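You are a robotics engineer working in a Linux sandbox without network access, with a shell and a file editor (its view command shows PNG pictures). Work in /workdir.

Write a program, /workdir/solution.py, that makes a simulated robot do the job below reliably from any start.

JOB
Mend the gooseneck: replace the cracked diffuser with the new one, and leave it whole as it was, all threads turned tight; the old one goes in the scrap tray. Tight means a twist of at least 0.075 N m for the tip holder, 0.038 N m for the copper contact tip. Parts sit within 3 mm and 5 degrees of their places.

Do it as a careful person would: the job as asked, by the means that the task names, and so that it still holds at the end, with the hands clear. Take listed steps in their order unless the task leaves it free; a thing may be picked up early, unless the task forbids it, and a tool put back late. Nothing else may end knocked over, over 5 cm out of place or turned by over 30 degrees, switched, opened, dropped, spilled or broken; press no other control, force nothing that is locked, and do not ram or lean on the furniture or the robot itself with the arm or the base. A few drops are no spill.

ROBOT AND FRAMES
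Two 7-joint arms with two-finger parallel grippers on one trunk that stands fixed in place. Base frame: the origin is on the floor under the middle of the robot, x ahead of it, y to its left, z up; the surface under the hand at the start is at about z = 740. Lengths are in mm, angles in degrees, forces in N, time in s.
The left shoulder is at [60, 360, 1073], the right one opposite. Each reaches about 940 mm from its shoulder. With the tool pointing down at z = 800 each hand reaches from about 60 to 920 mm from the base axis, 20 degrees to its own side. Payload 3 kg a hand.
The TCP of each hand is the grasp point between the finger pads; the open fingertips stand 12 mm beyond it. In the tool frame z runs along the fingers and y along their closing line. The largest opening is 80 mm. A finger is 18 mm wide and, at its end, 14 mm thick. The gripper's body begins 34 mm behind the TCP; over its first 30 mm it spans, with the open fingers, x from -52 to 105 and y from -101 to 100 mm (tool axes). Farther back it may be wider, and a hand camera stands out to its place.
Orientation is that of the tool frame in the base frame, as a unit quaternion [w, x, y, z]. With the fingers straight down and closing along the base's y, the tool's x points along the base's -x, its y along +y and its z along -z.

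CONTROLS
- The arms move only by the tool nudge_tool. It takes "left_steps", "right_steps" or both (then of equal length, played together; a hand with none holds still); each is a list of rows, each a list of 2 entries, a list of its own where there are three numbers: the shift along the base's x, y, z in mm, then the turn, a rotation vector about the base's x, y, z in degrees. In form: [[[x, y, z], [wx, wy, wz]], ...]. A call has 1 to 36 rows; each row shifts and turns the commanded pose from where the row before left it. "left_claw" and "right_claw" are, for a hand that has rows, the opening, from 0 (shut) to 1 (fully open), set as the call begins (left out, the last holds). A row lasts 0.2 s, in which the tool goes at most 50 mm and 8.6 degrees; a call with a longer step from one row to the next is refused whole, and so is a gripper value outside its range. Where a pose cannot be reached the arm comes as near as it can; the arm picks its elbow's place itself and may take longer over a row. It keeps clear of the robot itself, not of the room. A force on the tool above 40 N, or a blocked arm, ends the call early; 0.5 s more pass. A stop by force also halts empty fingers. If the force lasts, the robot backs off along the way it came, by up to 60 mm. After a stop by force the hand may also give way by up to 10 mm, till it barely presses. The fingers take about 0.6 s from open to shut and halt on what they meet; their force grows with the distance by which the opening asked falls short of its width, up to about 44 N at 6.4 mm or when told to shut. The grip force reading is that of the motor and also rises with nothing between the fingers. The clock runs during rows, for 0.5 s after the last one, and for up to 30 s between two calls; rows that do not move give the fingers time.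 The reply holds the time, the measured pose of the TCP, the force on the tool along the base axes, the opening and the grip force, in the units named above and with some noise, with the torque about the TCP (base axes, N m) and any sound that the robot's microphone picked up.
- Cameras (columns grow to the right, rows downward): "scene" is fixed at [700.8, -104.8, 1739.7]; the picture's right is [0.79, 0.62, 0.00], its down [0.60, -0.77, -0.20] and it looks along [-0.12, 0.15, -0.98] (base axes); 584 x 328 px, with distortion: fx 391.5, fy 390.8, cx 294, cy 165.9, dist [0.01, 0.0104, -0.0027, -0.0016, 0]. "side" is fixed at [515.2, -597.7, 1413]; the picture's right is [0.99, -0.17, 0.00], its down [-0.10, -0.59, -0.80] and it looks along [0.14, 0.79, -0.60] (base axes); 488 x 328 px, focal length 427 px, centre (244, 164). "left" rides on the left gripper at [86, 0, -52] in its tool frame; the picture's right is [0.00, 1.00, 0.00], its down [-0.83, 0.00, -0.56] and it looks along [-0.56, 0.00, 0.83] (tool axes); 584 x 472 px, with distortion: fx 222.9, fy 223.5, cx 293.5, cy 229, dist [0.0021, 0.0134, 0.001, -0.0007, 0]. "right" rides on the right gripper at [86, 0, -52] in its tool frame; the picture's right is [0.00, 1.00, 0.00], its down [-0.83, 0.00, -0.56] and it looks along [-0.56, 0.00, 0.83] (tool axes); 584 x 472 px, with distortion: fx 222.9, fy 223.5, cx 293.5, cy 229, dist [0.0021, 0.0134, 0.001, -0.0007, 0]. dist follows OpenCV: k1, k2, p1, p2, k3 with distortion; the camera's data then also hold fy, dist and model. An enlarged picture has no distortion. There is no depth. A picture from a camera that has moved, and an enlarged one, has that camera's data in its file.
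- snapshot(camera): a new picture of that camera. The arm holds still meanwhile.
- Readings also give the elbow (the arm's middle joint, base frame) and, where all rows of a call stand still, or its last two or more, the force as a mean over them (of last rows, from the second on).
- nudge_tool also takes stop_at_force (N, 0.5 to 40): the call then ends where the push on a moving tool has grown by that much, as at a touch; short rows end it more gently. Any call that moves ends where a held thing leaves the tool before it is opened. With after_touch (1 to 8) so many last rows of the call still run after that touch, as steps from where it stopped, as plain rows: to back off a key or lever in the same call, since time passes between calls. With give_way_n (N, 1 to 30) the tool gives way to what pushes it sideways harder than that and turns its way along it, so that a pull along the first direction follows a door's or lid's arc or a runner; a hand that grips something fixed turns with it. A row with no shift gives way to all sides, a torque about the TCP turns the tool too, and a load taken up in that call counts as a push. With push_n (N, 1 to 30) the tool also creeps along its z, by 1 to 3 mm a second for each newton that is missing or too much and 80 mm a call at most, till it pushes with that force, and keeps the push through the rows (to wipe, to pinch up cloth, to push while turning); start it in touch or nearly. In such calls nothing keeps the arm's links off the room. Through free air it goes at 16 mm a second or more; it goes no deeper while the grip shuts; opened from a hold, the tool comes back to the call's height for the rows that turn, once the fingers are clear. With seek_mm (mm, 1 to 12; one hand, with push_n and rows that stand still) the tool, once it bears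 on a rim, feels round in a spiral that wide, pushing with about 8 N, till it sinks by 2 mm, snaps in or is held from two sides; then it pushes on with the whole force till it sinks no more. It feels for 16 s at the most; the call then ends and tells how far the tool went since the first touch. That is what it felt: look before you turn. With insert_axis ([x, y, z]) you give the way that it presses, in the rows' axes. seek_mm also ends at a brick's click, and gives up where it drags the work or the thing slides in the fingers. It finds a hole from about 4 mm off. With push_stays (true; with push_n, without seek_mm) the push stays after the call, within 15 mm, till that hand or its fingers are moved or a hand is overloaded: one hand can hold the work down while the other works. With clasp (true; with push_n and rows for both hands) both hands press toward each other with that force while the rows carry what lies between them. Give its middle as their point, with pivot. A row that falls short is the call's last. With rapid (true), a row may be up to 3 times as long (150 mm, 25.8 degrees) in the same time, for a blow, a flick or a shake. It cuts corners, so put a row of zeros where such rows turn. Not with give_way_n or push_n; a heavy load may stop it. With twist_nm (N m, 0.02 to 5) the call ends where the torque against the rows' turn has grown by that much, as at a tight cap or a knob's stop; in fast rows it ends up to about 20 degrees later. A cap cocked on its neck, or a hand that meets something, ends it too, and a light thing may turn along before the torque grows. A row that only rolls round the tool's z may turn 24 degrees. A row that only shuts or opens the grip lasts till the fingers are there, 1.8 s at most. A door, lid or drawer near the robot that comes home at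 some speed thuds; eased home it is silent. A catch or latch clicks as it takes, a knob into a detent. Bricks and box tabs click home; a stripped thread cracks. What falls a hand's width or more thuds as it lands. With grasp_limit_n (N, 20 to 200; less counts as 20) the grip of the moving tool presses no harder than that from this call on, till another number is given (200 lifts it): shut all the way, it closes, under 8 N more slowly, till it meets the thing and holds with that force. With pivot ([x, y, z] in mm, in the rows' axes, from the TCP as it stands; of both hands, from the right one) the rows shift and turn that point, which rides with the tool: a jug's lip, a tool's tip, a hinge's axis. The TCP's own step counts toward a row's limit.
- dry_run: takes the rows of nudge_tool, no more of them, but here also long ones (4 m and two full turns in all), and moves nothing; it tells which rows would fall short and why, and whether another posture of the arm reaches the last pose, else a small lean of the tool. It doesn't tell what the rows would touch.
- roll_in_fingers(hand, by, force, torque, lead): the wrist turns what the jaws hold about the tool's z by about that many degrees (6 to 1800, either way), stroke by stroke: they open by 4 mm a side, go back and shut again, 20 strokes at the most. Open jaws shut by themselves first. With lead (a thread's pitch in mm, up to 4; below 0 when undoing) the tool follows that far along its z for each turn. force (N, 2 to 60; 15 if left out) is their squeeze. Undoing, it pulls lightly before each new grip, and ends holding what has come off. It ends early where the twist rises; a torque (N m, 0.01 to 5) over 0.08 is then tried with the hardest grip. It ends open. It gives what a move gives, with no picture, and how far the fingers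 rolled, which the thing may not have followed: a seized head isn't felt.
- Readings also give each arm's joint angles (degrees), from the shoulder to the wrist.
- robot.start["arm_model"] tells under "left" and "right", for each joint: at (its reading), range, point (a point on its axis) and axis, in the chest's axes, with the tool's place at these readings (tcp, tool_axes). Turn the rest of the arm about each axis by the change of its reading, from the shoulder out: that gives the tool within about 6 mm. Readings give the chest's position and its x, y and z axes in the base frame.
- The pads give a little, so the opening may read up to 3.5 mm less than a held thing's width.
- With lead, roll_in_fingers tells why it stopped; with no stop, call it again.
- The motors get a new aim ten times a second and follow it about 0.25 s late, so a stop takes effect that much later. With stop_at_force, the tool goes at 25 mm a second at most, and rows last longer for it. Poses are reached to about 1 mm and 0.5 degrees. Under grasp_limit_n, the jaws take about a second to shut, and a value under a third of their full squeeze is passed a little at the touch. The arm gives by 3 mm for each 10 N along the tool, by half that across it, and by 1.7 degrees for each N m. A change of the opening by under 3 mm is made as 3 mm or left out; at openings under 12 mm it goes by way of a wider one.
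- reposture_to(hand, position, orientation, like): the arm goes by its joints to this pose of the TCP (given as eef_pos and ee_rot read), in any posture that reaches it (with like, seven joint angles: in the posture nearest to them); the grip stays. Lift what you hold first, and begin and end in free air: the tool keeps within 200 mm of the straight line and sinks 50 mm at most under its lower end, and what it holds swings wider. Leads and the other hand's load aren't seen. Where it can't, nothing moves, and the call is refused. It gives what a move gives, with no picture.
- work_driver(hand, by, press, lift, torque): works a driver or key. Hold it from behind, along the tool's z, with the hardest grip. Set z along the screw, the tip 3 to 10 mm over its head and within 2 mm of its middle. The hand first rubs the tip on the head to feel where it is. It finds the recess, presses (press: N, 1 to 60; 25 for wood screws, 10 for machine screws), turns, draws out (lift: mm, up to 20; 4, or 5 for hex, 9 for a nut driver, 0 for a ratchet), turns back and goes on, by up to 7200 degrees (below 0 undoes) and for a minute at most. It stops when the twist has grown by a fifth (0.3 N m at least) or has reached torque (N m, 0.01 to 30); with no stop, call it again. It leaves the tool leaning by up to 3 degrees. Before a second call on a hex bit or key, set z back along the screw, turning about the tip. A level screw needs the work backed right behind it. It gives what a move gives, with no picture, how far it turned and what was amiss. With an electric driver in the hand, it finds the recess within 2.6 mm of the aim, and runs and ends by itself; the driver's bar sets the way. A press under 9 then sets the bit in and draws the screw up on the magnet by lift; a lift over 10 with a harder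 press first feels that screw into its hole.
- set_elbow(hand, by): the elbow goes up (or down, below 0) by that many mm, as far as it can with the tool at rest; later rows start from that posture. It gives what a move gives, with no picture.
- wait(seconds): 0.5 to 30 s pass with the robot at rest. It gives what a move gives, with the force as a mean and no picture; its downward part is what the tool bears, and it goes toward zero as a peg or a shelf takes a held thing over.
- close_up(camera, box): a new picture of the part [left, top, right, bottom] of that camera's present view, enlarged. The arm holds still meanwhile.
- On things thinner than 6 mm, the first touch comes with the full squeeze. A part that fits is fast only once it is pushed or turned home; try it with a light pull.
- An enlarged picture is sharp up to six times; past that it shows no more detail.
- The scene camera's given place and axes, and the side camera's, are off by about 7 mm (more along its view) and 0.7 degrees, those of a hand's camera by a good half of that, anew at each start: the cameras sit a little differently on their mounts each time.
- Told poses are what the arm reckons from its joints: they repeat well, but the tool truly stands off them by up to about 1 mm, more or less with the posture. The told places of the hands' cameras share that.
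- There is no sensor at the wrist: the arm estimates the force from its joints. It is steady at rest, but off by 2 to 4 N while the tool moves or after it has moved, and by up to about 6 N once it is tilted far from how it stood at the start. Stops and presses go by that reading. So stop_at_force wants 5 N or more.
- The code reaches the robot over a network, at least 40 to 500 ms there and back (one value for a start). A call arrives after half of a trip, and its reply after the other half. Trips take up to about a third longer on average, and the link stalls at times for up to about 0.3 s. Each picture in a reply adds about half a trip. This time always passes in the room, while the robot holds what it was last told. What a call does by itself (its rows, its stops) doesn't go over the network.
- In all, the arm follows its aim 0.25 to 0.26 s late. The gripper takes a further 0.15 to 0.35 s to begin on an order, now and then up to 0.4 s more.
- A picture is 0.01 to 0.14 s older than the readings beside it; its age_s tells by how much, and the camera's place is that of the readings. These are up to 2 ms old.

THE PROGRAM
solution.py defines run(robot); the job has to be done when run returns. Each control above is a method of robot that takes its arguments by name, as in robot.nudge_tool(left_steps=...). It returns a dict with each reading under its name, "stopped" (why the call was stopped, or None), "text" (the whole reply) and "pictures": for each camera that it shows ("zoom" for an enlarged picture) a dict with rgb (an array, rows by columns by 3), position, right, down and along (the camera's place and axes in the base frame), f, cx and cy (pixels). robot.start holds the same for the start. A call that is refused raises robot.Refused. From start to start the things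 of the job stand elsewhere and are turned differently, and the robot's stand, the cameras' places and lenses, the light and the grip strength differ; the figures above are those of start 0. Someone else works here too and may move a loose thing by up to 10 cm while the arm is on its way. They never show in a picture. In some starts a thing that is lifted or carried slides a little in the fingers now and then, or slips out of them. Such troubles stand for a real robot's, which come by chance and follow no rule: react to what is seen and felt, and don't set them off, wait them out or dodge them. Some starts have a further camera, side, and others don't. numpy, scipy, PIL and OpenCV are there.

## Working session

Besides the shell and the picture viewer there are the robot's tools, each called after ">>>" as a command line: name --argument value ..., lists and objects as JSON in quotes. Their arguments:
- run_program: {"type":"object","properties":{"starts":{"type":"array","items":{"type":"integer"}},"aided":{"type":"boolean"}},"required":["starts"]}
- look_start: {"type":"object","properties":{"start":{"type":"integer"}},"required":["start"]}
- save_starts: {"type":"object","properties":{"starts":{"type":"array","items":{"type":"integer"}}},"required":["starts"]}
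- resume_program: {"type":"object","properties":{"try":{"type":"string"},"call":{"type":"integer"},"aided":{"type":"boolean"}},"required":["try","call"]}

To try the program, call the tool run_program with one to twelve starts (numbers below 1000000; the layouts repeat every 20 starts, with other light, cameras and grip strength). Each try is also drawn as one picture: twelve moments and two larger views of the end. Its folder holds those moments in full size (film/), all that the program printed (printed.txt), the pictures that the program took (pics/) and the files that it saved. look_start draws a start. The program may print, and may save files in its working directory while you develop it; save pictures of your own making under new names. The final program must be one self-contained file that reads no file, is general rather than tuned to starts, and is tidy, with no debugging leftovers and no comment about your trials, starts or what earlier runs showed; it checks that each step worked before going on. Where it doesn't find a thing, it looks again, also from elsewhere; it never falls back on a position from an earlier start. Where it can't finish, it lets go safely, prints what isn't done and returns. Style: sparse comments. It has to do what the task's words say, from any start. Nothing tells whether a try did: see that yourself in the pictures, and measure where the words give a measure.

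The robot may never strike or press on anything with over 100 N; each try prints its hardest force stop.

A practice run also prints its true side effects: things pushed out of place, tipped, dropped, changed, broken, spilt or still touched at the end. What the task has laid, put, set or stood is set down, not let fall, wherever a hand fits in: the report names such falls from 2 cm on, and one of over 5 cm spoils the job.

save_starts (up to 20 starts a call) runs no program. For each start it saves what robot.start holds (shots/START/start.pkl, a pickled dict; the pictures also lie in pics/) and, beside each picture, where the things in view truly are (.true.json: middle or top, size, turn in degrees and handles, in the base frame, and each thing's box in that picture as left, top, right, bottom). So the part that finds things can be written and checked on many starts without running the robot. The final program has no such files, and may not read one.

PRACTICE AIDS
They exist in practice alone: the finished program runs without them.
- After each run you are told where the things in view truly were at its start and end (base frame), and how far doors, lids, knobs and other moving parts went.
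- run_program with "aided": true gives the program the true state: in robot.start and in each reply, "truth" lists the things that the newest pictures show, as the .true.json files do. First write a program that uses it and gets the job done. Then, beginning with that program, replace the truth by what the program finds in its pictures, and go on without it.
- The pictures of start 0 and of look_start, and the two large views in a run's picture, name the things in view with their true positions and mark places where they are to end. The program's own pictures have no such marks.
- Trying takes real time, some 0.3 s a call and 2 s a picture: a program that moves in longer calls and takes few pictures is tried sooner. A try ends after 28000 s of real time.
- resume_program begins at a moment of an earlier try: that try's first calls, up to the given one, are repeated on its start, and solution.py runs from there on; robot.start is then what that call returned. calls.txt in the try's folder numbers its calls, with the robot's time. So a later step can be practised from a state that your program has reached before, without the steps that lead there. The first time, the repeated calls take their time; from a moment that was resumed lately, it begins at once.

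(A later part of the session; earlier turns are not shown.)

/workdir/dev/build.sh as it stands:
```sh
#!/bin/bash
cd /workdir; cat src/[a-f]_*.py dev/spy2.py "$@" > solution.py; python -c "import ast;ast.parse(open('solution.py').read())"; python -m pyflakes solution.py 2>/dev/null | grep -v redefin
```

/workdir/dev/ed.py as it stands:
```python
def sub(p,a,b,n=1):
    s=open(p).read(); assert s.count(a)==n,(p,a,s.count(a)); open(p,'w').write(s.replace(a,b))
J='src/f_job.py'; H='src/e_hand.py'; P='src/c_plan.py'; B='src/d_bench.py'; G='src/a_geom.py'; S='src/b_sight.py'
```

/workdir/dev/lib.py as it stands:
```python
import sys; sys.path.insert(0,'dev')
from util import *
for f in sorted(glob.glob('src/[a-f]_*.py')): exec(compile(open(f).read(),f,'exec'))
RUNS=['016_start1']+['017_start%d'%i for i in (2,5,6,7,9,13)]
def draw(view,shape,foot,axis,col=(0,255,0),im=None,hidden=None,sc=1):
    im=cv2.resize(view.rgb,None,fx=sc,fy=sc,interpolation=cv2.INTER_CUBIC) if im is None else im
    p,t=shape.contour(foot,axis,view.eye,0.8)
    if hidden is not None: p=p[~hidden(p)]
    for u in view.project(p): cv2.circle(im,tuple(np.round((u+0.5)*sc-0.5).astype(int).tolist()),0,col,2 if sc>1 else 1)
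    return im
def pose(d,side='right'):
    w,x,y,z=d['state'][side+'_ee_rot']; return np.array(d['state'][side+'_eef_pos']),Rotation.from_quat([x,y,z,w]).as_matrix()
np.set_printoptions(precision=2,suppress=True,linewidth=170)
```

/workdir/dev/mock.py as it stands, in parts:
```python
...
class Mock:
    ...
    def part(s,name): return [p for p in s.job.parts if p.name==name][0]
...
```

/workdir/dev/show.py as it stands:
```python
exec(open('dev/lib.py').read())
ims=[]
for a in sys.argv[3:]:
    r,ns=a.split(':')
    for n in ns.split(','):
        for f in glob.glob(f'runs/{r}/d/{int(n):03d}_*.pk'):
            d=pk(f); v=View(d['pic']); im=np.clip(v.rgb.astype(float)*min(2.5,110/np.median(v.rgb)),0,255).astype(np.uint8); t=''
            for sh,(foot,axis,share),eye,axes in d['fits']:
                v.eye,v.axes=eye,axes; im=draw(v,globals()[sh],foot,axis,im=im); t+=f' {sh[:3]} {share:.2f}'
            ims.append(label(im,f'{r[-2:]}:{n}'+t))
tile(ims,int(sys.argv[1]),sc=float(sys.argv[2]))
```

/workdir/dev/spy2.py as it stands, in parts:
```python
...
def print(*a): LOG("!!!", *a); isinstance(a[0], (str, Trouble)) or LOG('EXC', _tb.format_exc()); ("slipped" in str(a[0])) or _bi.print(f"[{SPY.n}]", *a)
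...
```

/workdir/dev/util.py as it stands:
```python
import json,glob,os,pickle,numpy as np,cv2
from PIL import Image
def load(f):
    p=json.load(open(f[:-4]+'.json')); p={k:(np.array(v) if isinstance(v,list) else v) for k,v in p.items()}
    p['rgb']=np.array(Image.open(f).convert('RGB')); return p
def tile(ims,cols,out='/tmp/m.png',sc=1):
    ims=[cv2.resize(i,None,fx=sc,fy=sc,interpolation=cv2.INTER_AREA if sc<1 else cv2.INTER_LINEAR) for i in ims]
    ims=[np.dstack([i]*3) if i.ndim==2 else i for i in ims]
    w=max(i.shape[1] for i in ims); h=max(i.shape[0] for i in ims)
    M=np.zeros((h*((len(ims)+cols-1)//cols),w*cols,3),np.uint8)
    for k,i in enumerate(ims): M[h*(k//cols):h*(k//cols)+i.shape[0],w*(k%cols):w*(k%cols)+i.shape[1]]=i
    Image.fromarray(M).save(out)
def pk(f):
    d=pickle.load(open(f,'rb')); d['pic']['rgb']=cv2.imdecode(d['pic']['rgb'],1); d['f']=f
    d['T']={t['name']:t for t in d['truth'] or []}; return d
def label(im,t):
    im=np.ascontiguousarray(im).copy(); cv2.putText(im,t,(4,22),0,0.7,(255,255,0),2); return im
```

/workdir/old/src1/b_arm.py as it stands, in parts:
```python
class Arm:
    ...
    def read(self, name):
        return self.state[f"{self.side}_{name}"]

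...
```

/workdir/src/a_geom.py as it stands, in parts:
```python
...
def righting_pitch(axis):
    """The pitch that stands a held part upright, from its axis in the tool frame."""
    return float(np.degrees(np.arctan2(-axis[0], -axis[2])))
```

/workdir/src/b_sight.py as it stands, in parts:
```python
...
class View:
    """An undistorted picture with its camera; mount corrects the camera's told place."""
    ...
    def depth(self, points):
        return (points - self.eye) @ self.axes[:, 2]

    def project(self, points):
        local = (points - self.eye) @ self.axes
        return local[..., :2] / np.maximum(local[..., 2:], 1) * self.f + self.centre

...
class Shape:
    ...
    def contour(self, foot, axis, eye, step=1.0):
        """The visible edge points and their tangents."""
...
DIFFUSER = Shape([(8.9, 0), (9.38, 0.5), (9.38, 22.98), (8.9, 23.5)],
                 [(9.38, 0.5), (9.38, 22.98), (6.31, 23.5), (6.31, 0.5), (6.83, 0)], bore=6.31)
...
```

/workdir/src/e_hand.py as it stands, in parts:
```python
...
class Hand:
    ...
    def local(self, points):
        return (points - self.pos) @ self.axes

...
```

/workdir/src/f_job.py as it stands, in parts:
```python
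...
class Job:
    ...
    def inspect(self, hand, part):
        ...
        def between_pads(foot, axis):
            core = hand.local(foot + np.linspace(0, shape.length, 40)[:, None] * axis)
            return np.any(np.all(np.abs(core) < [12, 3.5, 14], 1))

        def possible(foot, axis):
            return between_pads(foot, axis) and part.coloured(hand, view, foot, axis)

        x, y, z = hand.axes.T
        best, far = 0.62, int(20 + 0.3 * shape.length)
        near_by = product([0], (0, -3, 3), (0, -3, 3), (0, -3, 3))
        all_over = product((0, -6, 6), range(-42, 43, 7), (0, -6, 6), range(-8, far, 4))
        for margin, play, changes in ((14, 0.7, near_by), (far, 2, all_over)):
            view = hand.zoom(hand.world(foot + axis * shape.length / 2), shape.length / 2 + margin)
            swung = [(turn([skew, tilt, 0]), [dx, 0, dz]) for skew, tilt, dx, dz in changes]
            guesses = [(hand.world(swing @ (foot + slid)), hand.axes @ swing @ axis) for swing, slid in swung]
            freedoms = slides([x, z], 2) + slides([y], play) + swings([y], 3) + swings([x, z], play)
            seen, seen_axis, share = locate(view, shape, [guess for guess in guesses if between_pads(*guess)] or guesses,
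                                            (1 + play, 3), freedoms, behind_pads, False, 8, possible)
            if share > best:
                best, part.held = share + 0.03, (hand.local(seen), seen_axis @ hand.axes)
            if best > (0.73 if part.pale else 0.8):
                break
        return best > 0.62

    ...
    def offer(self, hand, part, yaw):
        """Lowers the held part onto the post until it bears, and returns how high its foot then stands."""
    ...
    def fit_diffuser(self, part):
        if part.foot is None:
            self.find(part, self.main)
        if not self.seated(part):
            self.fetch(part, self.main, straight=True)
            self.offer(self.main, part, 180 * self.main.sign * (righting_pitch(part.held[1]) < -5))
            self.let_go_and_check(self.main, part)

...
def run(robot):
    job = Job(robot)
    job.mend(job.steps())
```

```bash
cd /workdir && cp -r src old/src7 && python - <<'E'
import sys; sys.path.insert(0,'dev')
from ed import *
sub(J,"""        best, far = 0.62, int(20 + 0.3 * shape.length)
""","""        best, longest, far = 0.62, 0.0, int(20 + 0.3 * shape.length)
""")
sub(J,"""            if share > best:
                best, part.held = share + 0.03, (hand.local(seen), seen_axis @ hand.axes)
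""","""            matched = share * len(shape.contour(seen, seen_axis, view.eye)[0])
            if share > best and matched > longest:
                best, longest, part.held = share + 0.03, matched, (hand.local(seen), seen_axis @ hand.axes)
""")
sub(J,"""            self.offer(self.main, part, 180 * self.main.sign * (righting_pitch(part.held[1]) < -5))
""","""            # Unless the hand has to lean, its camera faces away from the leaflet, which is as pale as the part.
            self.offer(self.main, part, 180 * self.main.sign * (righting_pitch(part.held[1]) < 5))
""")
E
cat > /tmp/t.py <<'E'
exec(open('dev/lib.py').read())
for n in (154,155,180,181,206,207):
    d=pk(glob.glob(f'runs/054_start335/d/{n:03d}_*.pk')[0])
    for sh,(foot,axis,share),eye,axes in d['fits']: print(n,round(share,2),len(DIFFUSER.contour(foot,axis,eye)[0]),round(share*len(DIFFUSER.contour(foot,axis,eye)[0])))
E
python /tmp/t.py; dev/build.sh 2>/dev/null; grep -n "def righting_pitch" -A6 src/*.py
```

```text
154 0.66 150 99
155 0.8 145 116
180 0.68 150 101
181 0.81 145 117
206 0.67 150 101
207 0.82 146 120
src/a_geom.py:75:def righting_pitch(axis):
src/a_geom.py-76-    """The pitch that stands a held part upright, from its axis in the tool frame."""
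src/a_geom.py-77-    return float(np.degrees(np.arctan2(-axis[0], -axis[2])))
```

>>> run_program --starts '[335,315,341,343,345,346,350,351,352,354,357,359]' --aided true

```text
start 335: the program ran to its end; ended at 563 s after 243 calls; force stops 0; side effects: none; picture: runs/055_start335/film.png
truly, at the start (base frame, mm): new diffuser middle [714.0, -184.0, 752.0], turned -167.0 degrees; copper contact tip middle [710.0, -110.0, 906.0], turned -90.0 degrees; copper gas nozzle middle [710.0, -110.0, 879.0], turned -90.0 degrees; scrap tray inside top [730.0, 160.0, 744.0], turned -90.0 degrees
truly, at the end (base frame, mm): new diffuser middle [710.0, -109.0, 867.0], turned 66.0 degrees; copper contact tip middle [710.0, -110.0, 906.0], turned -91.0 degrees; copper gas nozzle middle [710.0, -110.0, 879.0], turned -91.0 degrees; cracked diffuser middle [728.0, 160.0, 756.0], turned -30.0 degrees; scrap tray inside top [730.0, 160.0, 744.0], turned -90.0 degrees
[243] The gooseneck is mended.

start 315: the program ran to its end; ended at 605 s after 249 calls; force stops 0; side effects: none; picture: runs/055_start315/film.png
truly, at the start (base frame, mm): new diffuser middle [714.0, -185.0, 752.0], turned -167.0 degrees; copper contact tip middle [710.0, -110.0, 906.0], turned -90.0 degrees; copper gas nozzle middle [710.0, -110.0, 879.0], turned -90.0 degrees; scrap tray inside top [730.0, 160.0, 744.0], turned -90.0 degrees
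truly, at the end (base frame, mm): new diffuser middle [710.0, -110.0, 867.0], turned 66.0 degrees; copper contact tip middle [710.0, -110.0, 906.0], turned -89.0 degrees; copper gas nozzle middle [710.0, -110.0, 879.0], turned -90.0 degrees; cracked diffuser middle [730.0, 159.0, 756.0], turned -30.0 degrees; scrap tray inside top [730.0, 160.0, 744.0], turned -90.0 degrees
[249] The gooseneck is mended.

start 341: the program ran to its end; ended at 762 s after 294 calls; force stops 0; side effects: none; picture: runs/055_start341/film.png
truly, at the start (base frame, mm): new diffuser middle [685.0, -264.0, 752.0], turned 176.0 degrees; tip holder middle [710.0, -160.0, 888.0], turned -90.0 degrees; copper contact tip middle [710.0, -160.0, 906.0], turned -90.0 degrees; copper gas nozzle middle [710.0, -160.0, 879.0], turned -90.0 degrees; scrap tray inside top [730.0, 110.0, 744.0], turned -90.0 degrees
truly, at the end (base frame, mm): new diffuser middle [710.0, -160.0, 867.0], turned -31.0 degrees; tip holder middle [710.0, -160.0, 888.0], turned -91.0 degrees; copper contact tip middle [710.0, -160.0, 906.0], turned -91.0 degrees; copper gas nozzle middle [710.0, -160.0, 879.0], turned 156.0 degrees; cracked diffuser middle [728.0, 110.0, 756.0], turned -22.0 degrees; scrap tray inside top [730.0, 110.0, 744.0], turned -90.0 degrees
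[294] The gooseneck is mended.

start 343: the program ran to its end; ended at 563 s after 221 calls; force stops 0; side effects: none; picture: runs/055_start343/film.png
truly, at the start (base frame, mm): new diffuser middle [696.0, -171.0, 752.0], turned -63.0 degrees; copper contact tip middle [710.0, -10.0, 906.0], turned -90.0 degrees; copper gas nozzle middle [710.0, -10.0, 879.0], turned -90.0 degrees; scrap tray inside top [730.0, 260.0, 744.0], turned -90.0 degrees; scrap tray middle [730.0, 260.0, 755.0], turned -90.0 degrees
truly, at the end (base frame, mm): new diffuser middle [710.0, -10.0, 867.0], turned 97.0 degrees; copper contact tip middle [710.0, -10.0, 906.0], turned -91.0 degrees; copper gas nozzle middle [710.0, -10.0, 879.0], turned -90.0 degrees; cracked diffuser middle [728.0, 259.0, 756.0], turned -90.0 degrees; scrap tray inside top [730.0, 260.0, 744.0], turned -90.0 degrees
[221] The gooseneck is mended.

start 345: the program ran to its end; ended at 532 s after 219 calls; force stops 0; side effects: none; picture: runs/055_start345/film.png
truly, at the start (base frame, mm): new diffuser middle [528.0, 10.0, 752.0], turned 157.0 degrees; copper contact tip middle [660.0, 40.0, 906.0], turned -90.0 degrees; copper gas nozzle middle [660.0, 40.0, 879.0], turned -90.0 degrees; scrap tray inside top [680.0, 310.0, 744.0], turned -90.0 degrees
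truly, at the end (base frame, mm): new diffuser middle [660.0, 40.0, 867.0], turned -66.0 degrees; copper gas nozzle middle [660.0, 40.0, 879.0], turned -90.0 degrees; cracked diffuser middle [679.0, 309.0, 756.0], turned -90.0 degrees; scrap tray inside top [680.0, 310.0, 744.0], turned -90.0 degrees
[219] The gooseneck is mended.

start 346: the program ran to its end; ended at 551 s after 229 calls; force stops 0; side effects: none; picture: runs/055_start346/film.png
truly, at the start (base frame, mm): new diffuser middle [804.0, -120.0, 752.0], turned -120.0 degrees; copper contact tip middle [660.0, -160.0, 906.0], turned -90.0 degrees; copper gas nozzle middle [660.0, -160.0, 879.0], turned -90.0 degrees; scrap tray inside top [680.0, 110.0, 744.0], turned -90.0 degrees
truly, at the end (base frame, mm): new diffuser middle [660.0, -160.0, 867.0], turned 40.0 degrees; copper gas nozzle middle [660.0, -160.0, 879.0], turned -90.0 degrees; cracked diffuser middle [680.0, 110.0, 756.0], turned -90.0 degrees; scrap tray inside top [680.0, 110.0, 744.0], turned -90.0 degrees
[229] The gooseneck is mended.

start 350: the program ran to its end; ended at 567 s after 224 calls; force stops 0; side effects: none; picture: runs/055_start350/film.png
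truly, at the start (base frame, mm): new diffuser middle [637.0, -243.0, 752.0], turned 176.0 degrees; copper gas nozzle middle [660.0, -160.0, 879.0], turned -90.0 degrees; scrap tray inside top [680.0, 110.0, 744.0], turned -90.0 degrees
truly, at the end (base frame, mm): new diffuser middle [660.0, -160.0, 867.0], turned 66.0 degrees; copper gas nozzle middle [660.0, -160.0, 879.0], turned -101.0 degrees; cracked diffuser middle [679.0, 112.0, 756.0], turned -90.0 degrees; scrap tray inside top [680.0, 110.0, 744.0], turned -90.0 degrees
[224] The gooseneck is mended.

start 351: the program ran to its end; ended at 541 s after 227 calls; force stops 0; side effects: none; picture: runs/055_start351/film.png
truly, at the start (base frame, mm): new diffuser middle [753.0, -219.0, 752.0], turned -122.0 degrees; copper contact tip middle [710.0, -10.0, 906.0], turned -90.0 degrees; copper gas nozzle middle [710.0, -10.0, 879.0], turned -90.0 degrees; scrap tray inside top [730.0, 260.0, 744.0], turned -90.0 degrees; scrap tray middle [730.0, 260.0, 755.0], turned -90.0 degrees
truly, at the end (base frame, mm): new diffuser middle [710.0, -10.0, 867.0], turned 49.0 degrees; copper gas nozzle middle [710.0, -10.0, 879.0], turned -90.0 degrees; cracked diffuser middle [729.0, 259.0, 756.0], turned -90.0 degrees; scrap tray inside top [730.0, 260.0, 744.0], turned -90.0 degrees
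[227] The gooseneck is mended.

start 352: the program ran to its end; ended at 565 s after 216 calls; force stops 0; side effects: none; picture: runs/055_start352/film.png
truly, at the start (base frame, mm): new diffuser middle [746.0, -130.0, 752.0], turned -165.0 degrees; copper contact tip middle [660.0, -10.0, 906.0], turned -90.0 degrees; copper gas nozzle middle [660.0, -10.0, 879.0], turned -90.0 degrees; scrap tray inside top [680.0, 260.0, 744.0], turned -90.0 degrees
truly, at the end (base frame, mm): new diffuser middle [660.0, -10.0, 867.0], turned 5.0 degrees; copper gas nozzle middle [660.0, -10.0, 879.0], turned -90.0 degrees; cracked diffuser middle [680.0, 262.0, 756.0], turned -90.0 degrees; scrap tray inside top [680.0, 260.0, 744.0], turned -90.0 degrees
[216] The gooseneck is mended.

start 354: the program ran to its end; ended at 675 s after 259 calls; force stops 0; side effects: none; picture: runs/055_start354/film.png
truly, at the start (base frame, mm): new diffuser middle [768.0, -255.0, 752.0], turned -155.0 degrees; copper contact tip middle [710.0, -110.0, 906.0], turned -90.0 degrees; copper gas nozzle middle [710.0, -110.0, 879.0], turned -90.0 degrees; scrap tray inside top [730.0, 160.0, 744.0], turned -90.0 degrees; scrap tray middle [730.0, 160.0, 755.0], turned -90.0 degrees
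truly, at the end (base frame, mm): new diffuser middle [710.0, -110.0, 867.0], turned 18.0 degrees; copper gas nozzle middle [710.0, -110.0, 879.0], turned -90.0 degrees; cracked diffuser middle [731.0, 158.0, 753.0], turned 170.0 degrees; scrap tray inside top [730.0, 160.0, 744.0], turned -90.0 degrees
[259] The gooseneck is mended.

start 357: the program ran to its end; ended at 608 s after 220 calls; force stops 0; side effects: none; picture: runs/055_start357/film.png
truly, at the start (base frame, mm): new diffuser middle [614.0, -52.0, 752.0], turned 121.0 degrees; copper contact tip middle [660.0, 40.0, 906.0], turned -90.0 degrees; copper gas nozzle middle [660.0, 40.0, 879.0], turned -90.0 degrees; scrap tray inside top [680.0, 310.0, 744.0], turned -90.0 degrees; scrap tray middle [680.0, 310.0, 755.0], turned -90.0 degrees
truly, at the end (base frame, mm): new diffuser middle [660.0, 40.0, 867.0], turned -89.0 degrees; copper gas nozzle middle [660.0, 40.0, 879.0], turned -105.0 degrees; cracked diffuser middle [678.0, 311.0, 756.0], turned -90.0 degrees; scrap tray inside top [680.0, 310.0, 744.0], turned -90.0 degrees
[220] The gooseneck is mended.

start 359: the program ran to its end; ended at 557 s after 234 calls; force stops 0; side effects: none; picture: runs/055_start359/film.png
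truly, at the start (base frame, mm): new diffuser middle [505.0, -207.0, 752.0], turned -76.0 degrees; copper contact tip middle [660.0, 40.0, 906.0], turned -90.0 degrees; copper gas nozzle middle [660.0, 40.0, 879.0], turned -90.0 degrees; scrap tray inside top [680.0, 310.0, 744.0], turned -90.0 degrees; spare parts carton middle [840.0, -290.0, 755.0], turned -98.0 degrees
truly, at the end (base frame, mm): new diffuser middle [660.0, 40.0, 867.0], turned 84.0 degrees; copper gas nozzle middle [660.0, 40.0, 879.0], turned -90.0 degrees; cracked diffuser middle [678.0, 312.0, 756.0], turned -90.0 degrees; scrap tray inside top [680.0, 310.0, 744.0], turned -90.0 degrees
[234] The gooseneck is mended.
```

```bash
cd /workdir && python dev/held.py 'runs/055*'; dev/ev.sh 055 | grep -v "^== "; for r in runs/055*; do echo $(basename $r) $(grep "REC new" $r/log.txt | tail -1 | awk '{print $5}') $(grep "OFFER new" $r/log.txt | awk '{printf "%.1f ", $4}') $(grep -c "HELD new" $r/log.txt); done
cat > /tmp/t.py <<'E'
exec(open('dev/lib.py').read())
for n in (154,155,180,181,206,207):
    d=pk(glob.glob(f'runs/054_start335/d/{n:03d}_*.pk')[0]); v=View(d['pic'])
    for sh,(foot,axis,share),eye,axes in d['fits']:
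        v.eye,v.axes=eye,axes
        p=v.project(DIFFUSER.contour(foot,axis,eye,0.3)[0])*v.depth(foot+axis*12)/v.f
        k=len(np.unique(np.round(p),axis=0)); print(n,round(share,2),k,round(share*k))
E
python /tmp/t.py; python - <<'E'
import re,glob
o=[]
for r in sorted(glob.glob('/workdir/runs/055*'))[:6]:
    L=open(r+'/log.txt').read().split('\n')
    i=[k for k,l in enumerate(L) if 'HELD new' in l][0]
    o.append(r.split('/')[-1]+':'+re.search(r'fit@(\d+)',L[i-1])[1])
print(' '.join(o))
import subprocess; subprocess.run('python dev/show.py 3 0.7 '+' '.join(o),shell=True,cwd='/workdir')
E
```

```text
('cracked diffuser', 'else', '-', np.True_) 16 [0.75 0.77 0.84 0.85 0.91] ['055_start335:94', '055_start315:104']
('new diffuser', 'post', 1, np.True_) 37 [0.8  0.81 0.86 0.88 0.94] ['055_start345:124', '055_start345:137']
('nozzle', 'else', '-', np.False_) 1 [0.62 0.62 0.62 0.62 0.62] ['055_start341:54']
('nozzle', 'else', '-', np.True_) 12 [0.86 0.87 0.88 0.9  0.95] ['055_start335:51', '055_start343:50']
('nozzle', 'post', 0, np.True_) 37 [0.86 0.88 0.89 0.9  0.92] ['055_start335:221', '055_start335:219']
('tip holder', 'else', '-', np.False_) 1 [0. 0. 0. 0. 0.] ['055_start315:78']
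('tip holder', 'else', '-', np.True_) 11 [0.9  0.9  0.92 0.92 0.94] ['055_start354:73', '055_start335:72']
('tip holder', 'post', 1, np.True_) 36 [0.9  0.9  0.91 0.92 0.94] ['055_start335:181', '055_start346:167']
   249 The gooseneck is mended.
   243 The gooseneck is mended.
   219 slip nozzle real -> found 230 0.91 [ -93 -277   13] tilt 90
   294 The gooseneck is mended.
   221 The gooseneck is mended.
   219 The gooseneck is mended.
   229 The gooseneck is mended.
   224 The gooseneck is mended.
   227 The gooseneck is mended.
   216 The gooseneck is mended.
   115 slip cracked diffuser real -> found 119 0.78 [-178  103    9] tilt 90
   259 The gooseneck is mended.
   220 The gooseneck is mended.
   234 The gooseneck is mended.
055_start315 0.88 114.7 3
055_start335 0.85 114.6 3
055_start341 0.91 114.3 3
055_start343 0.86 115.0 3
055_start345 0.88 114.6 4
055_start346 0.85 114.6 3
055_start350 0.87 114.6 3
055_start351 0.89 114.8 3
055_start352 0.87 115.1 3
055_start354 0.85 114.4 3
055_start357 0.88 115.1 3
055_start359 0.85 114.7 3
154 0.66 142 93
155 0.8 96 77
180 0.68 145 98
181 0.81 105 85
206 0.67 146 98
207 0.82 102 84
055_start315:156 055_start335:143 055_start341:146 055_start343:122 055_start345:122 055_start346:129
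```

View /tmp/m.png

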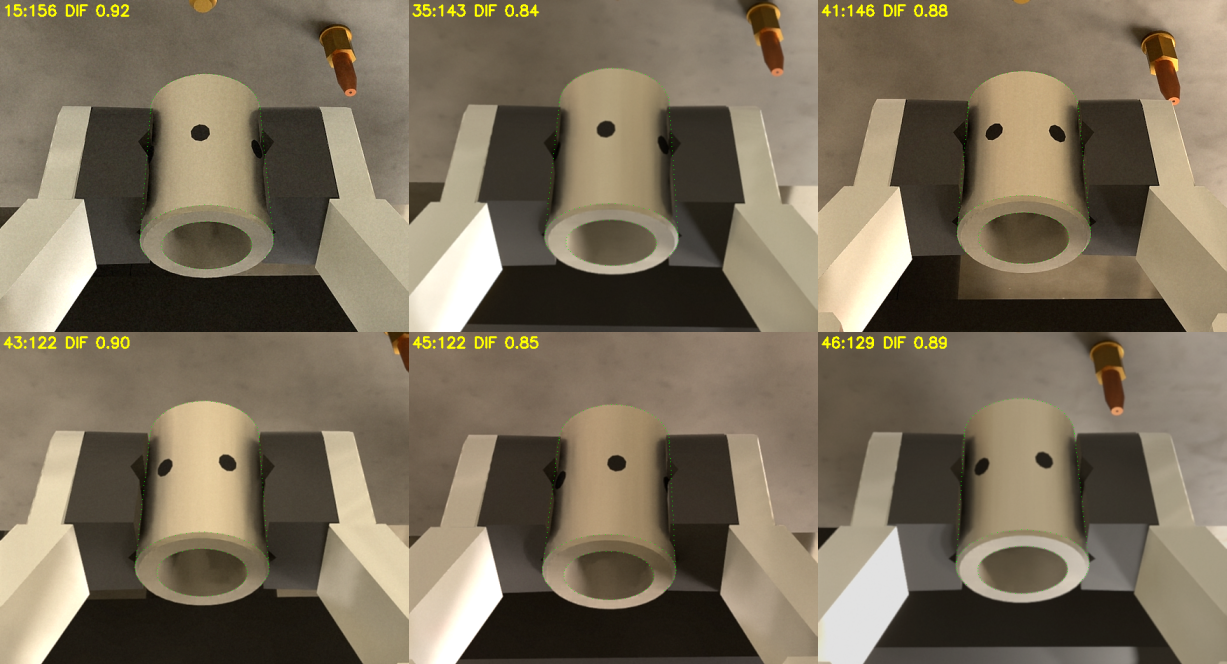

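```bash
cd /workdir && python - <<'E'
import sys; sys.path.insert(0,'dev')
from ed import *
sub(J,"""        best, longest, far = 0.62, 0.0, int(20 + 0.3 * shape.length)
""","""        best, far = 0.62, int(20 + 0.3 * shape.length)
""")
sub(J,"""            matched = share * len(shape.contour(seen, seen_axis, view.eye)[0])
            if share > best and matched > longest:
                best, longest, part.held = share + 0.03, matched, (hand.local(seen), seen_axis @ hand.axes)
""","""            if share > best:
                best, part.held = share + 0.03, (hand.local(seen), seen_axis @ hand.axes)
""")
E
cat src/[a-f]_*.py > solution.py && cp solution.py old/final3.py && diff old/final2.py solution.py
```

```text
1355c1355,1356
<             self.offer(self.main, part, 180 * self.main.sign * (righting_pitch(part.held[1]) < -5))
---
>             # Unless the hand has to lean, its camera faces away from the leaflet, which is as pale as the part.
>             self.offer(self.main, part, 180 * self.main.sign * (righting_pitch(part.held[1]) < 5))
```

>>> run_program --starts '[360,361,362,363,364,365,366,367,368,369,370,371]'

```text
start 360: the program ran to its end; ended at 687 s after 291 calls; force stops 0; side effects: none; picture: runs/056_start360/film.png
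truly, at the start (base frame, mm): new diffuser middle [707.0, -142.0, 752.0], turned 175.0 degrees; copper contact tip middle [660.0, -60.0, 906.0], turned -90.0 degrees; copper gas nozzle middle [660.0, -60.0, 879.0], turned -90.0 degrees; scrap tray inside top [680.0, 210.0, 744.0], turned -90.0 degrees; scrap tray middle [680.0, 210.0, 755.0], turned -90.0 degrees
truly, at the end (base frame, mm): new diffuser middle [660.0, -60.0, 867.0], turned -85.0 degrees; copper gas nozzle middle [660.0, -60.0, 879.0], turned -85.0 degrees; cracked diffuser middle [679.0, 211.0, 756.0], turned -90.0 degrees; scrap tray inside top [680.0, 210.0, 744.0], turned -90.0 degrees
the tip holder slipped out of the fingers
The gooseneck is mended.

start 361: the program ran to its end; ended at 620 s after 235 calls; force stops 0; side effects: none; picture: runs/056_start361/film.png
truly, at the start (base frame, mm): new diffuser middle [685.0, -264.0, 752.0], turned 176.0 degrees; copper contact tip middle [710.0, -160.0, 906.0], turned -90.0 degrees; copper gas nozzle middle [710.0, -160.0, 879.0], turned -90.0 degrees; scrap tray inside top [730.0, 110.0, 744.0], turned -90.0 degrees; scrap tray middle [730.0, 110.0, 755.0], turned -90.0 degrees
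truly, at the end (base frame, mm): new diffuser middle [710.0, -160.0, 867.0], turned -44.0 degrees; copper gas nozzle middle [711.0, -160.0, 879.0], turned -90.0 degrees; cracked diffuser middle [730.0, 112.0, 756.0], turned -29.0 degrees; scrap tray inside top [730.0, 110.0, 744.0], turned -90.0 degrees
The gooseneck is mended.

start 362: the program ran to its end; ended at 590 s after 229 calls; force stops 0; side effects: none; picture: runs/056_start362/film.png
truly, at the start (base frame, mm): new diffuser middle [790.0, -61.0, 752.0], turned 135.0 degrees; copper contact tip middle [660.0, -60.0, 906.0], turned -90.0 degrees; copper gas nozzle middle [660.0, -60.0, 879.0], turned -90.0 degrees; scrap tray inside top [680.0, 210.0, 744.0], turned -90.0 degrees
truly, at the end (base frame, mm): new diffuser middle [660.0, -60.0, 867.0], turned 24.0 degrees; copper gas nozzle middle [660.0, -60.0, 879.0], turned -90.0 degrees; cracked diffuser middle [680.0, 209.0, 756.0], turned -90.0 degrees; scrap tray inside top [680.0, 210.0, 744.0], turned -90.0 degrees
The gooseneck is mended.

start 363: the program ran to its end; ended at 556 s after 217 calls; force stops 0; side effects: none; picture: runs/056_start363/film.png
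truly, at the start (base frame, mm): new diffuser middle [696.0, -171.0, 752.0], turned -63.0 degrees; copper contact tip middle [710.0, -10.0, 906.0], turned -90.0 degrees; copper gas nozzle middle [710.0, -10.0, 879.0], turned -90.0 degrees; scrap tray inside top [730.0, 260.0, 744.0], turned -90.0 degrees
truly, at the end (base frame, mm): new diffuser middle [710.0, -10.0, 867.0], turned 98.0 degrees; copper gas nozzle middle [710.0, -10.0, 879.0], turned -90.0 degrees; cracked diffuser middle [729.0, 261.0, 756.0], turned -90.0 degrees; scrap tray inside top [730.0, 260.0, 744.0], turned -90.0 degrees
The gooseneck is mended.

start 364: the program ran to its end; ended at 668 s after 321 calls; force stops 0; side effects: none; picture: runs/056_start364/film.png
truly, at the start (base frame, mm): new diffuser middle [801.0, -158.0, 752.0], turned -151.0 degrees; copper contact tip middle [660.0, -60.0, 906.0], turned -90.0 degrees; copper gas nozzle middle [660.0, -60.0, 879.0], turned -90.0 degrees; scrap tray inside top [680.0, 210.0, 744.0], turned -90.0 degrees; scrap tray middle [680.0, 210.0, 755.0], turned -90.0 degrees
truly, at the end (base frame, mm): new diffuser middle [660.0, -60.0, 867.0], turned 13.0 degrees; copper gas nozzle middle [661.0, -60.0, 879.0], turned -85.0 degrees; cracked diffuser middle [678.0, 211.0, 756.0], turned -91.0 degrees; scrap tray inside top [680.0, 210.0, 744.0], turned -90.0 degrees
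the new diffuser slipped out of the fingers
The gooseneck is mended.

start 365: the program ran to its end; ended at 528 s after 218 calls; force stops 0; side effects: none; picture: runs/056_start365/film.png
truly, at the start (base frame, mm): new diffuser middle [528.0, 10.0, 752.0], turned 157.0 degrees; copper contact tip middle [660.0, 40.0, 906.0], turned -90.0 degrees; copper gas nozzle middle [660.0, 40.0, 879.0], turned -90.0 degrees; scrap tray inside top [680.0, 310.0, 744.0], turned -90.0 degrees
truly, at the end (base frame, mm): new diffuser middle [660.0, 40.0, 867.0], turned -66.0 degrees; copper gas nozzle middle [660.0, 40.0, 879.0], turned -90.0 degrees; cracked diffuser middle [680.0, 310.0, 756.0], turned -91.0 degrees; scrap tray inside top [680.0, 310.0, 744.0], turned -90.0 degrees
The gooseneck is mended.

start 366: the program ran to its end; ended at 529 s after 223 calls; force stops 0; side effects: none; picture: runs/056_start366/film.png
truly, at the start (base frame, mm): new diffuser middle [804.0, -120.0, 752.0], turned -120.0 degrees; copper contact tip middle [660.0, -160.0, 906.0], turned -90.0 degrees; copper gas nozzle middle [660.0, -160.0, 879.0], turned -90.0 degrees; scrap tray inside top [680.0, 110.0, 744.0], turned -90.0 degrees; scrap tray middle [680.0, 110.0, 755.0], turned -90.0 degrees
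truly, at the end (base frame, mm): new diffuser middle [660.0, -159.0, 867.0], turned 39.0 degrees; copper contact tip middle [660.0, -160.0, 906.0], turned -91.0 degrees; copper gas nozzle middle [660.0, -160.0, 879.0], turned -90.0 degrees; cracked diffuser middle [678.0, 111.0, 756.0], turned -90.0 degrees; scrap tray inside top [680.0, 110.0, 744.0], turned -90.0 degrees
The gooseneck is mended.

start 367: the program ran to its end; ended at 576 s after 219 calls; force stops 0; side effects: none; picture: runs/056_start367/film.png
truly, at the start (base frame, mm): new diffuser middle [710.0, -161.0, 752.0], turned 128.0 degrees; copper contact tip middle [660.0, -60.0, 906.0], turned -90.0 degrees; copper gas nozzle middle [660.0, -60.0, 879.0], turned -90.0 degrees; scrap tray inside top [680.0, 210.0, 744.0], turned -90.0 degrees; scrap tray middle [680.0, 210.0, 755.0], turned -90.0 degrees
truly, at the end (base frame, mm): new diffuser middle [660.0, -59.0, 867.0], turned -42.0 degrees; copper gas nozzle middle [660.0, -60.0, 879.0], turned -90.0 degrees; cracked diffuser middle [679.0, 210.0, 756.0], turned -90.0 degrees; scrap tray inside top [680.0, 210.0, 744.0], turned -90.0 degrees
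The gooseneck is mended.

start 368: the program ran to its end; ended at 615 s after 224 calls; force stops 0; side effects: none; picture: runs/056_start368/film.png
truly, at the start (base frame, mm): new diffuser middle [805.0, -206.0, 752.0], turned 79.0 degrees; copper contact tip middle [660.0, -60.0, 906.0], turned -90.0 degrees; copper gas nozzle middle [660.0, -60.0, 879.0], turned -90.0 degrees; scrap tray inside top [680.0, 210.0, 744.0], turned -90.0 degrees; scrap tray middle [680.0, 210.0, 755.0], turned -90.0 degrees
truly, at the end (base frame, mm): new diffuser middle [660.0, -60.0, 867.0], turned -155.0 degrees; copper gas nozzle middle [660.0, -60.0, 879.0], turned -90.0 degrees; cracked diffuser middle [681.0, 211.0, 756.0], turned -90.0 degrees; scrap tray inside top [680.0, 210.0, 744.0], turned -90.0 degrees
The gooseneck is mended.

start 369: the program ran to its end; ended at 538 s after 234 calls; force stops 0; side effects: none; picture: runs/056_start369/film.png
truly, at the start (base frame, mm): new diffuser middle [531.0, -268.0, 752.0], turned 61.0 degrees; copper contact tip middle [660.0, -60.0, 906.0], turned -90.0 degrees; copper gas nozzle middle [660.0, -60.0, 879.0], turned -90.0 degrees; scrap tray inside top [680.0, 210.0, 744.0], turned -90.0 degrees; scrap tray middle [680.0, 210.0, 755.0], turned -90.0 degrees
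truly, at the end (base frame, mm): new diffuser middle [660.0, -60.0, 867.0], turned -168.0 degrees; copper gas nozzle middle [660.0, -60.0, 879.0], turned -91.0 degrees; cracked diffuser middle [680.0, 209.0, 756.0], turned -90.0 degrees; scrap tray inside top [680.0, 210.0, 744.0], turned -90.0 degrees
The gooseneck is mended.

start 370: the program ran to its end; ended at 582 s after 227 calls; force stops 0; side effects: none; picture: runs/056_start370/film.png
truly, at the start (base frame, mm): new diffuser middle [637.0, -243.0, 752.0], turned 176.0 degrees; copper contact tip middle [660.0, -160.0, 906.0], turned -90.0 degrees; copper gas nozzle middle [660.0, -160.0, 879.0], turned -90.0 degrees; scrap tray inside top [680.0, 110.0, 744.0], turned -90.0 degrees
truly, at the end (base frame, mm): new diffuser middle [660.0, -160.0, 867.0], turned -44.0 degrees; copper gas nozzle middle [660.0, -160.0, 879.0], turned -90.0 degrees; cracked diffuser middle [678.0, 110.0, 756.0], turned -140.0 degrees; scrap tray inside top [680.0, 110.0, 744.0], turned -90.0 degrees
The gooseneck is mended.

start 371: the program ran to its end; ended at 604 s after 225 calls; force stops 0; side effects: none; picture: runs/056_start371/film.png
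truly, at the start (base frame, mm): new diffuser middle [754.0, -219.0, 752.0], turned -122.0 degrees; copper contact tip middle [710.0, -10.0, 906.0], turned -90.0 degrees; copper gas nozzle middle [710.0, -10.0, 879.0], turned -90.0 degrees; scrap tray inside top [730.0, 260.0, 744.0], turned -90.0 degrees; scrap tray middle [730.0, 260.0, 755.0], turned -90.0 degrees
truly, at the end (base frame, mm): new diffuser middle [710.0, -9.0, 867.0], turned 49.0 degrees; copper gas nozzle middle [711.0, -10.0, 879.0], turned -90.0 degrees; cracked diffuser middle [729.0, 260.0, 756.0], turned -90.0 degrees; scrap tray inside top [730.0, 260.0, 744.0], turned -90.0 degrees
The gooseneck is mended.
```

>>> run_program --starts '[372,373,374,375,376,377,378,379,380,381,382,383]'

```text
start 372: the program ran to its end; ended at 558 s after 233 calls; force stops 0; side effects: none; picture: runs/057_start372/film.png
truly, at the start (base frame, mm): new diffuser middle [746.0, -130.0, 752.0], turned -165.0 degrees; copper contact tip middle [660.0, -10.0, 906.0], turned -90.0 degrees; copper gas nozzle middle [660.0, -10.0, 879.0], turned -90.0 degrees; scrap tray inside top [680.0, 260.0, 744.0], turned -90.0 degrees; scrap tray middle [680.0, 260.0, 755.0], turned -90.0 degrees
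truly, at the end (base frame, mm): new diffuser middle [660.0, -10.0, 867.0], turned 5.0 degrees; copper gas nozzle middle [660.0, -10.0, 879.0], turned -90.0 degrees; cracked diffuser middle [678.0, 260.0, 756.0], turned -90.0 degrees; scrap tray inside top [680.0, 260.0, 744.0], turned -90.0 degrees
The gooseneck is mended.

start 373: the program ran to its end; ended at 552 s after 216 calls; force stops 0; side effects: none; picture: runs/057_start373/film.png
truly, at the start (base frame, mm): new diffuser middle [498.0, -202.0, 752.0], turned 122.0 degrees; copper contact tip middle [660.0, -60.0, 906.0], turned -90.0 degrees; copper gas nozzle middle [660.0, -60.0, 879.0], turned -90.0 degrees; scrap tray inside top [680.0, 210.0, 744.0], turned -90.0 degrees; scrap tray middle [680.0, 210.0, 755.0], turned -90.0 degrees; gooseneck leaflet middle [866.0, 3.0, 873.0], turned -93.0 degrees
truly, at the end (base frame, mm): new diffuser middle [660.0, -60.0, 867.0], turned -77.0 degrees; copper gas nozzle middle [660.0, -60.0, 879.0], turned -90.0 degrees; cracked diffuser middle [680.0, 210.0, 756.0], turned -90.0 degrees; scrap tray inside top [680.0, 210.0, 744.0], turned -90.0 degrees
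The gooseneck is mended.

start 374: the program ran to its end; ended at 564 s after 240 calls; force stops 0; side effects: none; picture: runs/057_start374/film.png
truly, at the start (base frame, mm): new diffuser middle [768.0, -255.0, 752.0], turned -155.0 degrees; copper contact tip middle [710.0, -110.0, 906.0], turned -90.0 degrees; copper gas nozzle middle [710.0, -110.0, 879.0], turned -90.0 degrees; scrap tray inside top [730.0, 160.0, 744.0], turned -90.0 degrees; scrap tray middle [730.0, 160.0, 755.0], turned -90.0 degrees
truly, at the end (base frame, mm): new diffuser middle [710.0, -110.0, 867.0], turned 18.0 degrees; copper contact tip middle [710.0, -110.0, 906.0], turned -92.0 degrees; copper gas nozzle middle [710.0, -110.0, 879.0], turned -90.0 degrees; cracked diffuser middle [728.0, 158.0, 756.0], turned -29.0 degrees; scrap tray inside top [730.0, 160.0, 744.0], turned -90.0 degrees
The gooseneck is mended.

start 375: the program ran to its end; ended at 613 s after 246 calls; force stops 0; side effects: none; picture: runs/057_start375/film.png
truly, at the start (base frame, mm): new diffuser middle [714.0, -184.0, 752.0], turned -167.0 degrees; copper gas nozzle middle [710.0, -110.0, 879.0], turned -90.0 degrees; scrap tray inside top [730.0, 160.0, 744.0], turned -90.0 degrees; scrap tray middle [730.0, 160.0, 755.0], turned -90.0 degrees
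truly, at the end (base frame, mm): new diffuser middle [710.0, -109.0, 867.0], turned 67.0 degrees; copper gas nozzle middle [711.0, -109.0, 879.0], turned -102.0 degrees; cracked diffuser middle [729.0, 159.0, 756.0], turned -26.0 degrees; scrap tray inside top [730.0, 160.0, 744.0], turned -90.0 degrees
The gooseneck is mended.

start 376: the program ran to its end; ended at 529 s after 213 calls; force stops 0; side effects: none; picture: runs/057_start376/film.png
truly, at the start (base frame, mm): new diffuser middle [804.0, -94.0, 752.0], turned -153.0 degrees; copper contact tip middle [660.0, -60.0, 906.0], turned -90.0 degrees; copper gas nozzle middle [660.0, -60.0, 879.0], turned -90.0 degrees; scrap tray inside top [680.0, 210.0, 744.0], turned -90.0 degrees; scrap tray middle [680.0, 210.0, 755.0], turned -90.0 degrees
truly, at the end (base frame, mm): new diffuser middle [660.0, -60.0, 867.0], turned 8.0 degrees; copper gas nozzle middle [661.0, -60.0, 879.0], turned -90.0 degrees; cracked diffuser middle [678.0, 209.0, 756.0], turned -90.0 degrees; scrap tray inside top [680.0, 210.0, 744.0], turned -90.0 degrees
The gooseneck is mended.

start 377: the program ran to its end; ended at 515 s after 218 calls; force stops 0; side effects: none; picture: runs/057_start377/film.png
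truly, at the start (base frame, mm): new diffuser middle [614.0, -52.0, 752.0], turned 121.0 degrees; copper contact tip middle [660.0, 40.0, 906.0], turned -90.0 degrees; copper gas nozzle middle [660.0, 40.0, 879.0], turned -90.0 degrees; scrap tray inside top [680.0, 310.0, 744.0], turned -90.0 degrees
truly, at the end (base frame, mm): new diffuser middle [660.0, 40.0, 867.0], turned -88.0 degrees; copper gas nozzle middle [660.0, 40.0, 879.0], turned -90.0 degrees; cracked diffuser middle [679.0, 311.0, 756.0], turned -91.0 degrees; scrap tray inside top [680.0, 310.0, 744.0], turned -90.0 degrees
The gooseneck is mended.

start 378: the program ran to its end; ended at 549 s after 225 calls; force stops 0; side effects: none; picture: runs/057_start378/film.png
truly, at the start (base frame, mm): new diffuser middle [745.0, -296.0, 752.0], turned 92.0 degrees; copper contact tip middle [660.0, -60.0, 906.0], turned -90.0 degrees; copper gas nozzle middle [660.0, -60.0, 879.0], turned -90.0 degrees; scrap tray inside top [680.0, 210.0, 744.0], turned -90.0 degrees
truly, at the end (base frame, mm): new diffuser middle [660.0, -60.0, 867.0], turned -99.0 degrees; copper contact tip middle [660.0, -60.0, 906.0], turned -91.0 degrees; copper gas nozzle middle [660.0, -60.0, 879.0], turned -89.0 degrees; cracked diffuser middle [679.0, 210.0, 756.0], turned -90.0 degrees; scrap tray inside top [680.0, 210.0, 744.0], turned -90.0 degrees
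The gooseneck is mended.

start 379: the program ran to its end; ended at 539 s after 224 calls; force stops 0; side effects: none; picture: runs/057_start379/film.png
truly, at the start (base frame, mm): new diffuser middle [505.0, -207.0, 752.0], turned -76.0 degrees; copper contact tip middle [660.0, 40.0, 906.0], turned -90.0 degrees; copper gas nozzle middle [660.0, 40.0, 879.0], turned -90.0 degrees; scrap tray inside top [680.0, 310.0, 744.0], turned -90.0 degrees; scrap tray middle [680.0, 310.0, 755.0], turned -90.0 degrees
truly, at the end (base frame, mm): new diffuser middle [660.0, 40.0, 867.0], turned 84.0 degrees; copper gas nozzle middle [660.0, 40.0, 879.0], turned -90.0 degrees; cracked diffuser middle [679.0, 308.0, 756.0], turned -90.0 degrees; scrap tray inside top [680.0, 310.0, 744.0], turned -90.0 degrees
The gooseneck is mended.

start 380: the program ran to its end; ended at 553 s after 221 calls; force stops 0; side effects: none; picture: runs/057_start380/film.png
truly, at the start (base frame, mm): new diffuser middle [707.0, -142.0, 752.0], turned 175.0 degrees; copper contact tip middle [660.0, -60.0, 906.0], turned -90.0 degrees; copper gas nozzle middle [660.0, -60.0, 879.0], turned -90.0 degrees; scrap tray inside top [680.0, 210.0, 744.0], turned -90.0 degrees; scrap tray middle [680.0, 210.0, 755.0], turned -90.0 degrees
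truly, at the end (base frame, mm): new diffuser middle [660.0, -60.0, 867.0], turned -85.0 degrees; copper contact tip middle [660.0, -60.0, 906.0], turned -91.0 degrees; copper gas nozzle middle [660.0, -60.0, 879.0], turned -90.0 degrees; cracked diffuser middle [677.0, 209.0, 756.0], turned -90.0 degrees; scrap tray inside top [680.0, 210.0, 744.0], turned -90.0 degrees
The gooseneck is mended.

start 381: the program ran to its end; ended at 608 s after 271 calls; force stops 0; side effects: none; picture: runs/057_start381/film.png
truly, at the start (base frame, mm): new diffuser middle [685.0, -264.0, 752.0], turned 176.0 degrees; copper contact tip middle [710.0, -160.0, 906.0], turned -90.0 degrees; copper gas nozzle middle [710.0, -160.0, 879.0], turned -90.0 degrees; scrap tray inside top [730.0, 110.0, 744.0], turned -90.0 degrees; scrap tray middle [730.0, 110.0, 755.0], turned -90.0 degrees
truly, at the end (base frame, mm): new diffuser middle [710.0, -160.0, 867.0], turned -32.0 degrees; copper gas nozzle middle [710.0, -160.0, 879.0], turned -90.0 degrees; cracked diffuser middle [728.0, 108.0, 753.0], turned 160.0 degrees; scrap tray inside top [730.0, 110.0, 744.0], turned -90.0 degrees
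the cracked diffuser slipped out of the fingers
The gooseneck is mended.

start 382: the program ran to its end; ended at 624 s after 226 calls; force stops 0; side effects: none; picture: runs/057_start382/film.png
truly, at the start (base frame, mm): new diffuser middle [790.0, -61.0, 752.0], turned 135.0 degrees; copper contact tip middle [660.0, -60.0, 906.0], turned -90.0 degrees; copper gas nozzle middle [660.0, -60.0, 879.0], turned -90.0 degrees; scrap tray inside top [680.0, 210.0, 744.0], turned -90.0 degrees; scrap tray middle [680.0, 210.0, 755.0], turned -90.0 degrees
truly, at the end (base frame, mm): new diffuser middle [660.0, -60.0, 867.0], turned 23.0 degrees; copper gas nozzle middle [661.0, -60.0, 879.0], turned -90.0 degrees; cracked diffuser middle [677.0, 210.0, 756.0], turned -89.0 degrees; scrap tray inside top [680.0, 210.0, 744.0], turned -90.0 degrees
The gooseneck is mended.

start 383: the program ran to its end; ended at 630 s after 217 calls; force stops 0; side effects: none; picture: runs/057_start383/film.png
truly, at the start (base frame, mm): new diffuser middle [696.0, -172.0, 752.0], turned -63.0 degrees; copper gas nozzle middle [710.0, -10.0, 879.0], turned -90.0 degrees; scrap tray inside top [730.0, 260.0, 744.0], turned -90.0 degrees
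truly, at the end (base frame, mm): new diffuser middle [710.0, -10.0, 867.0], turned 97.0 degrees; copper gas nozzle middle [710.0, -10.0, 879.0], turned -86.0 degrees; cracked diffuser middle [731.0, 261.0, 756.0], turned -90.0 degrees; scrap tray inside top [730.0, 260.0, 744.0], turned -90.0 degrees
The gooseneck is mended.
```

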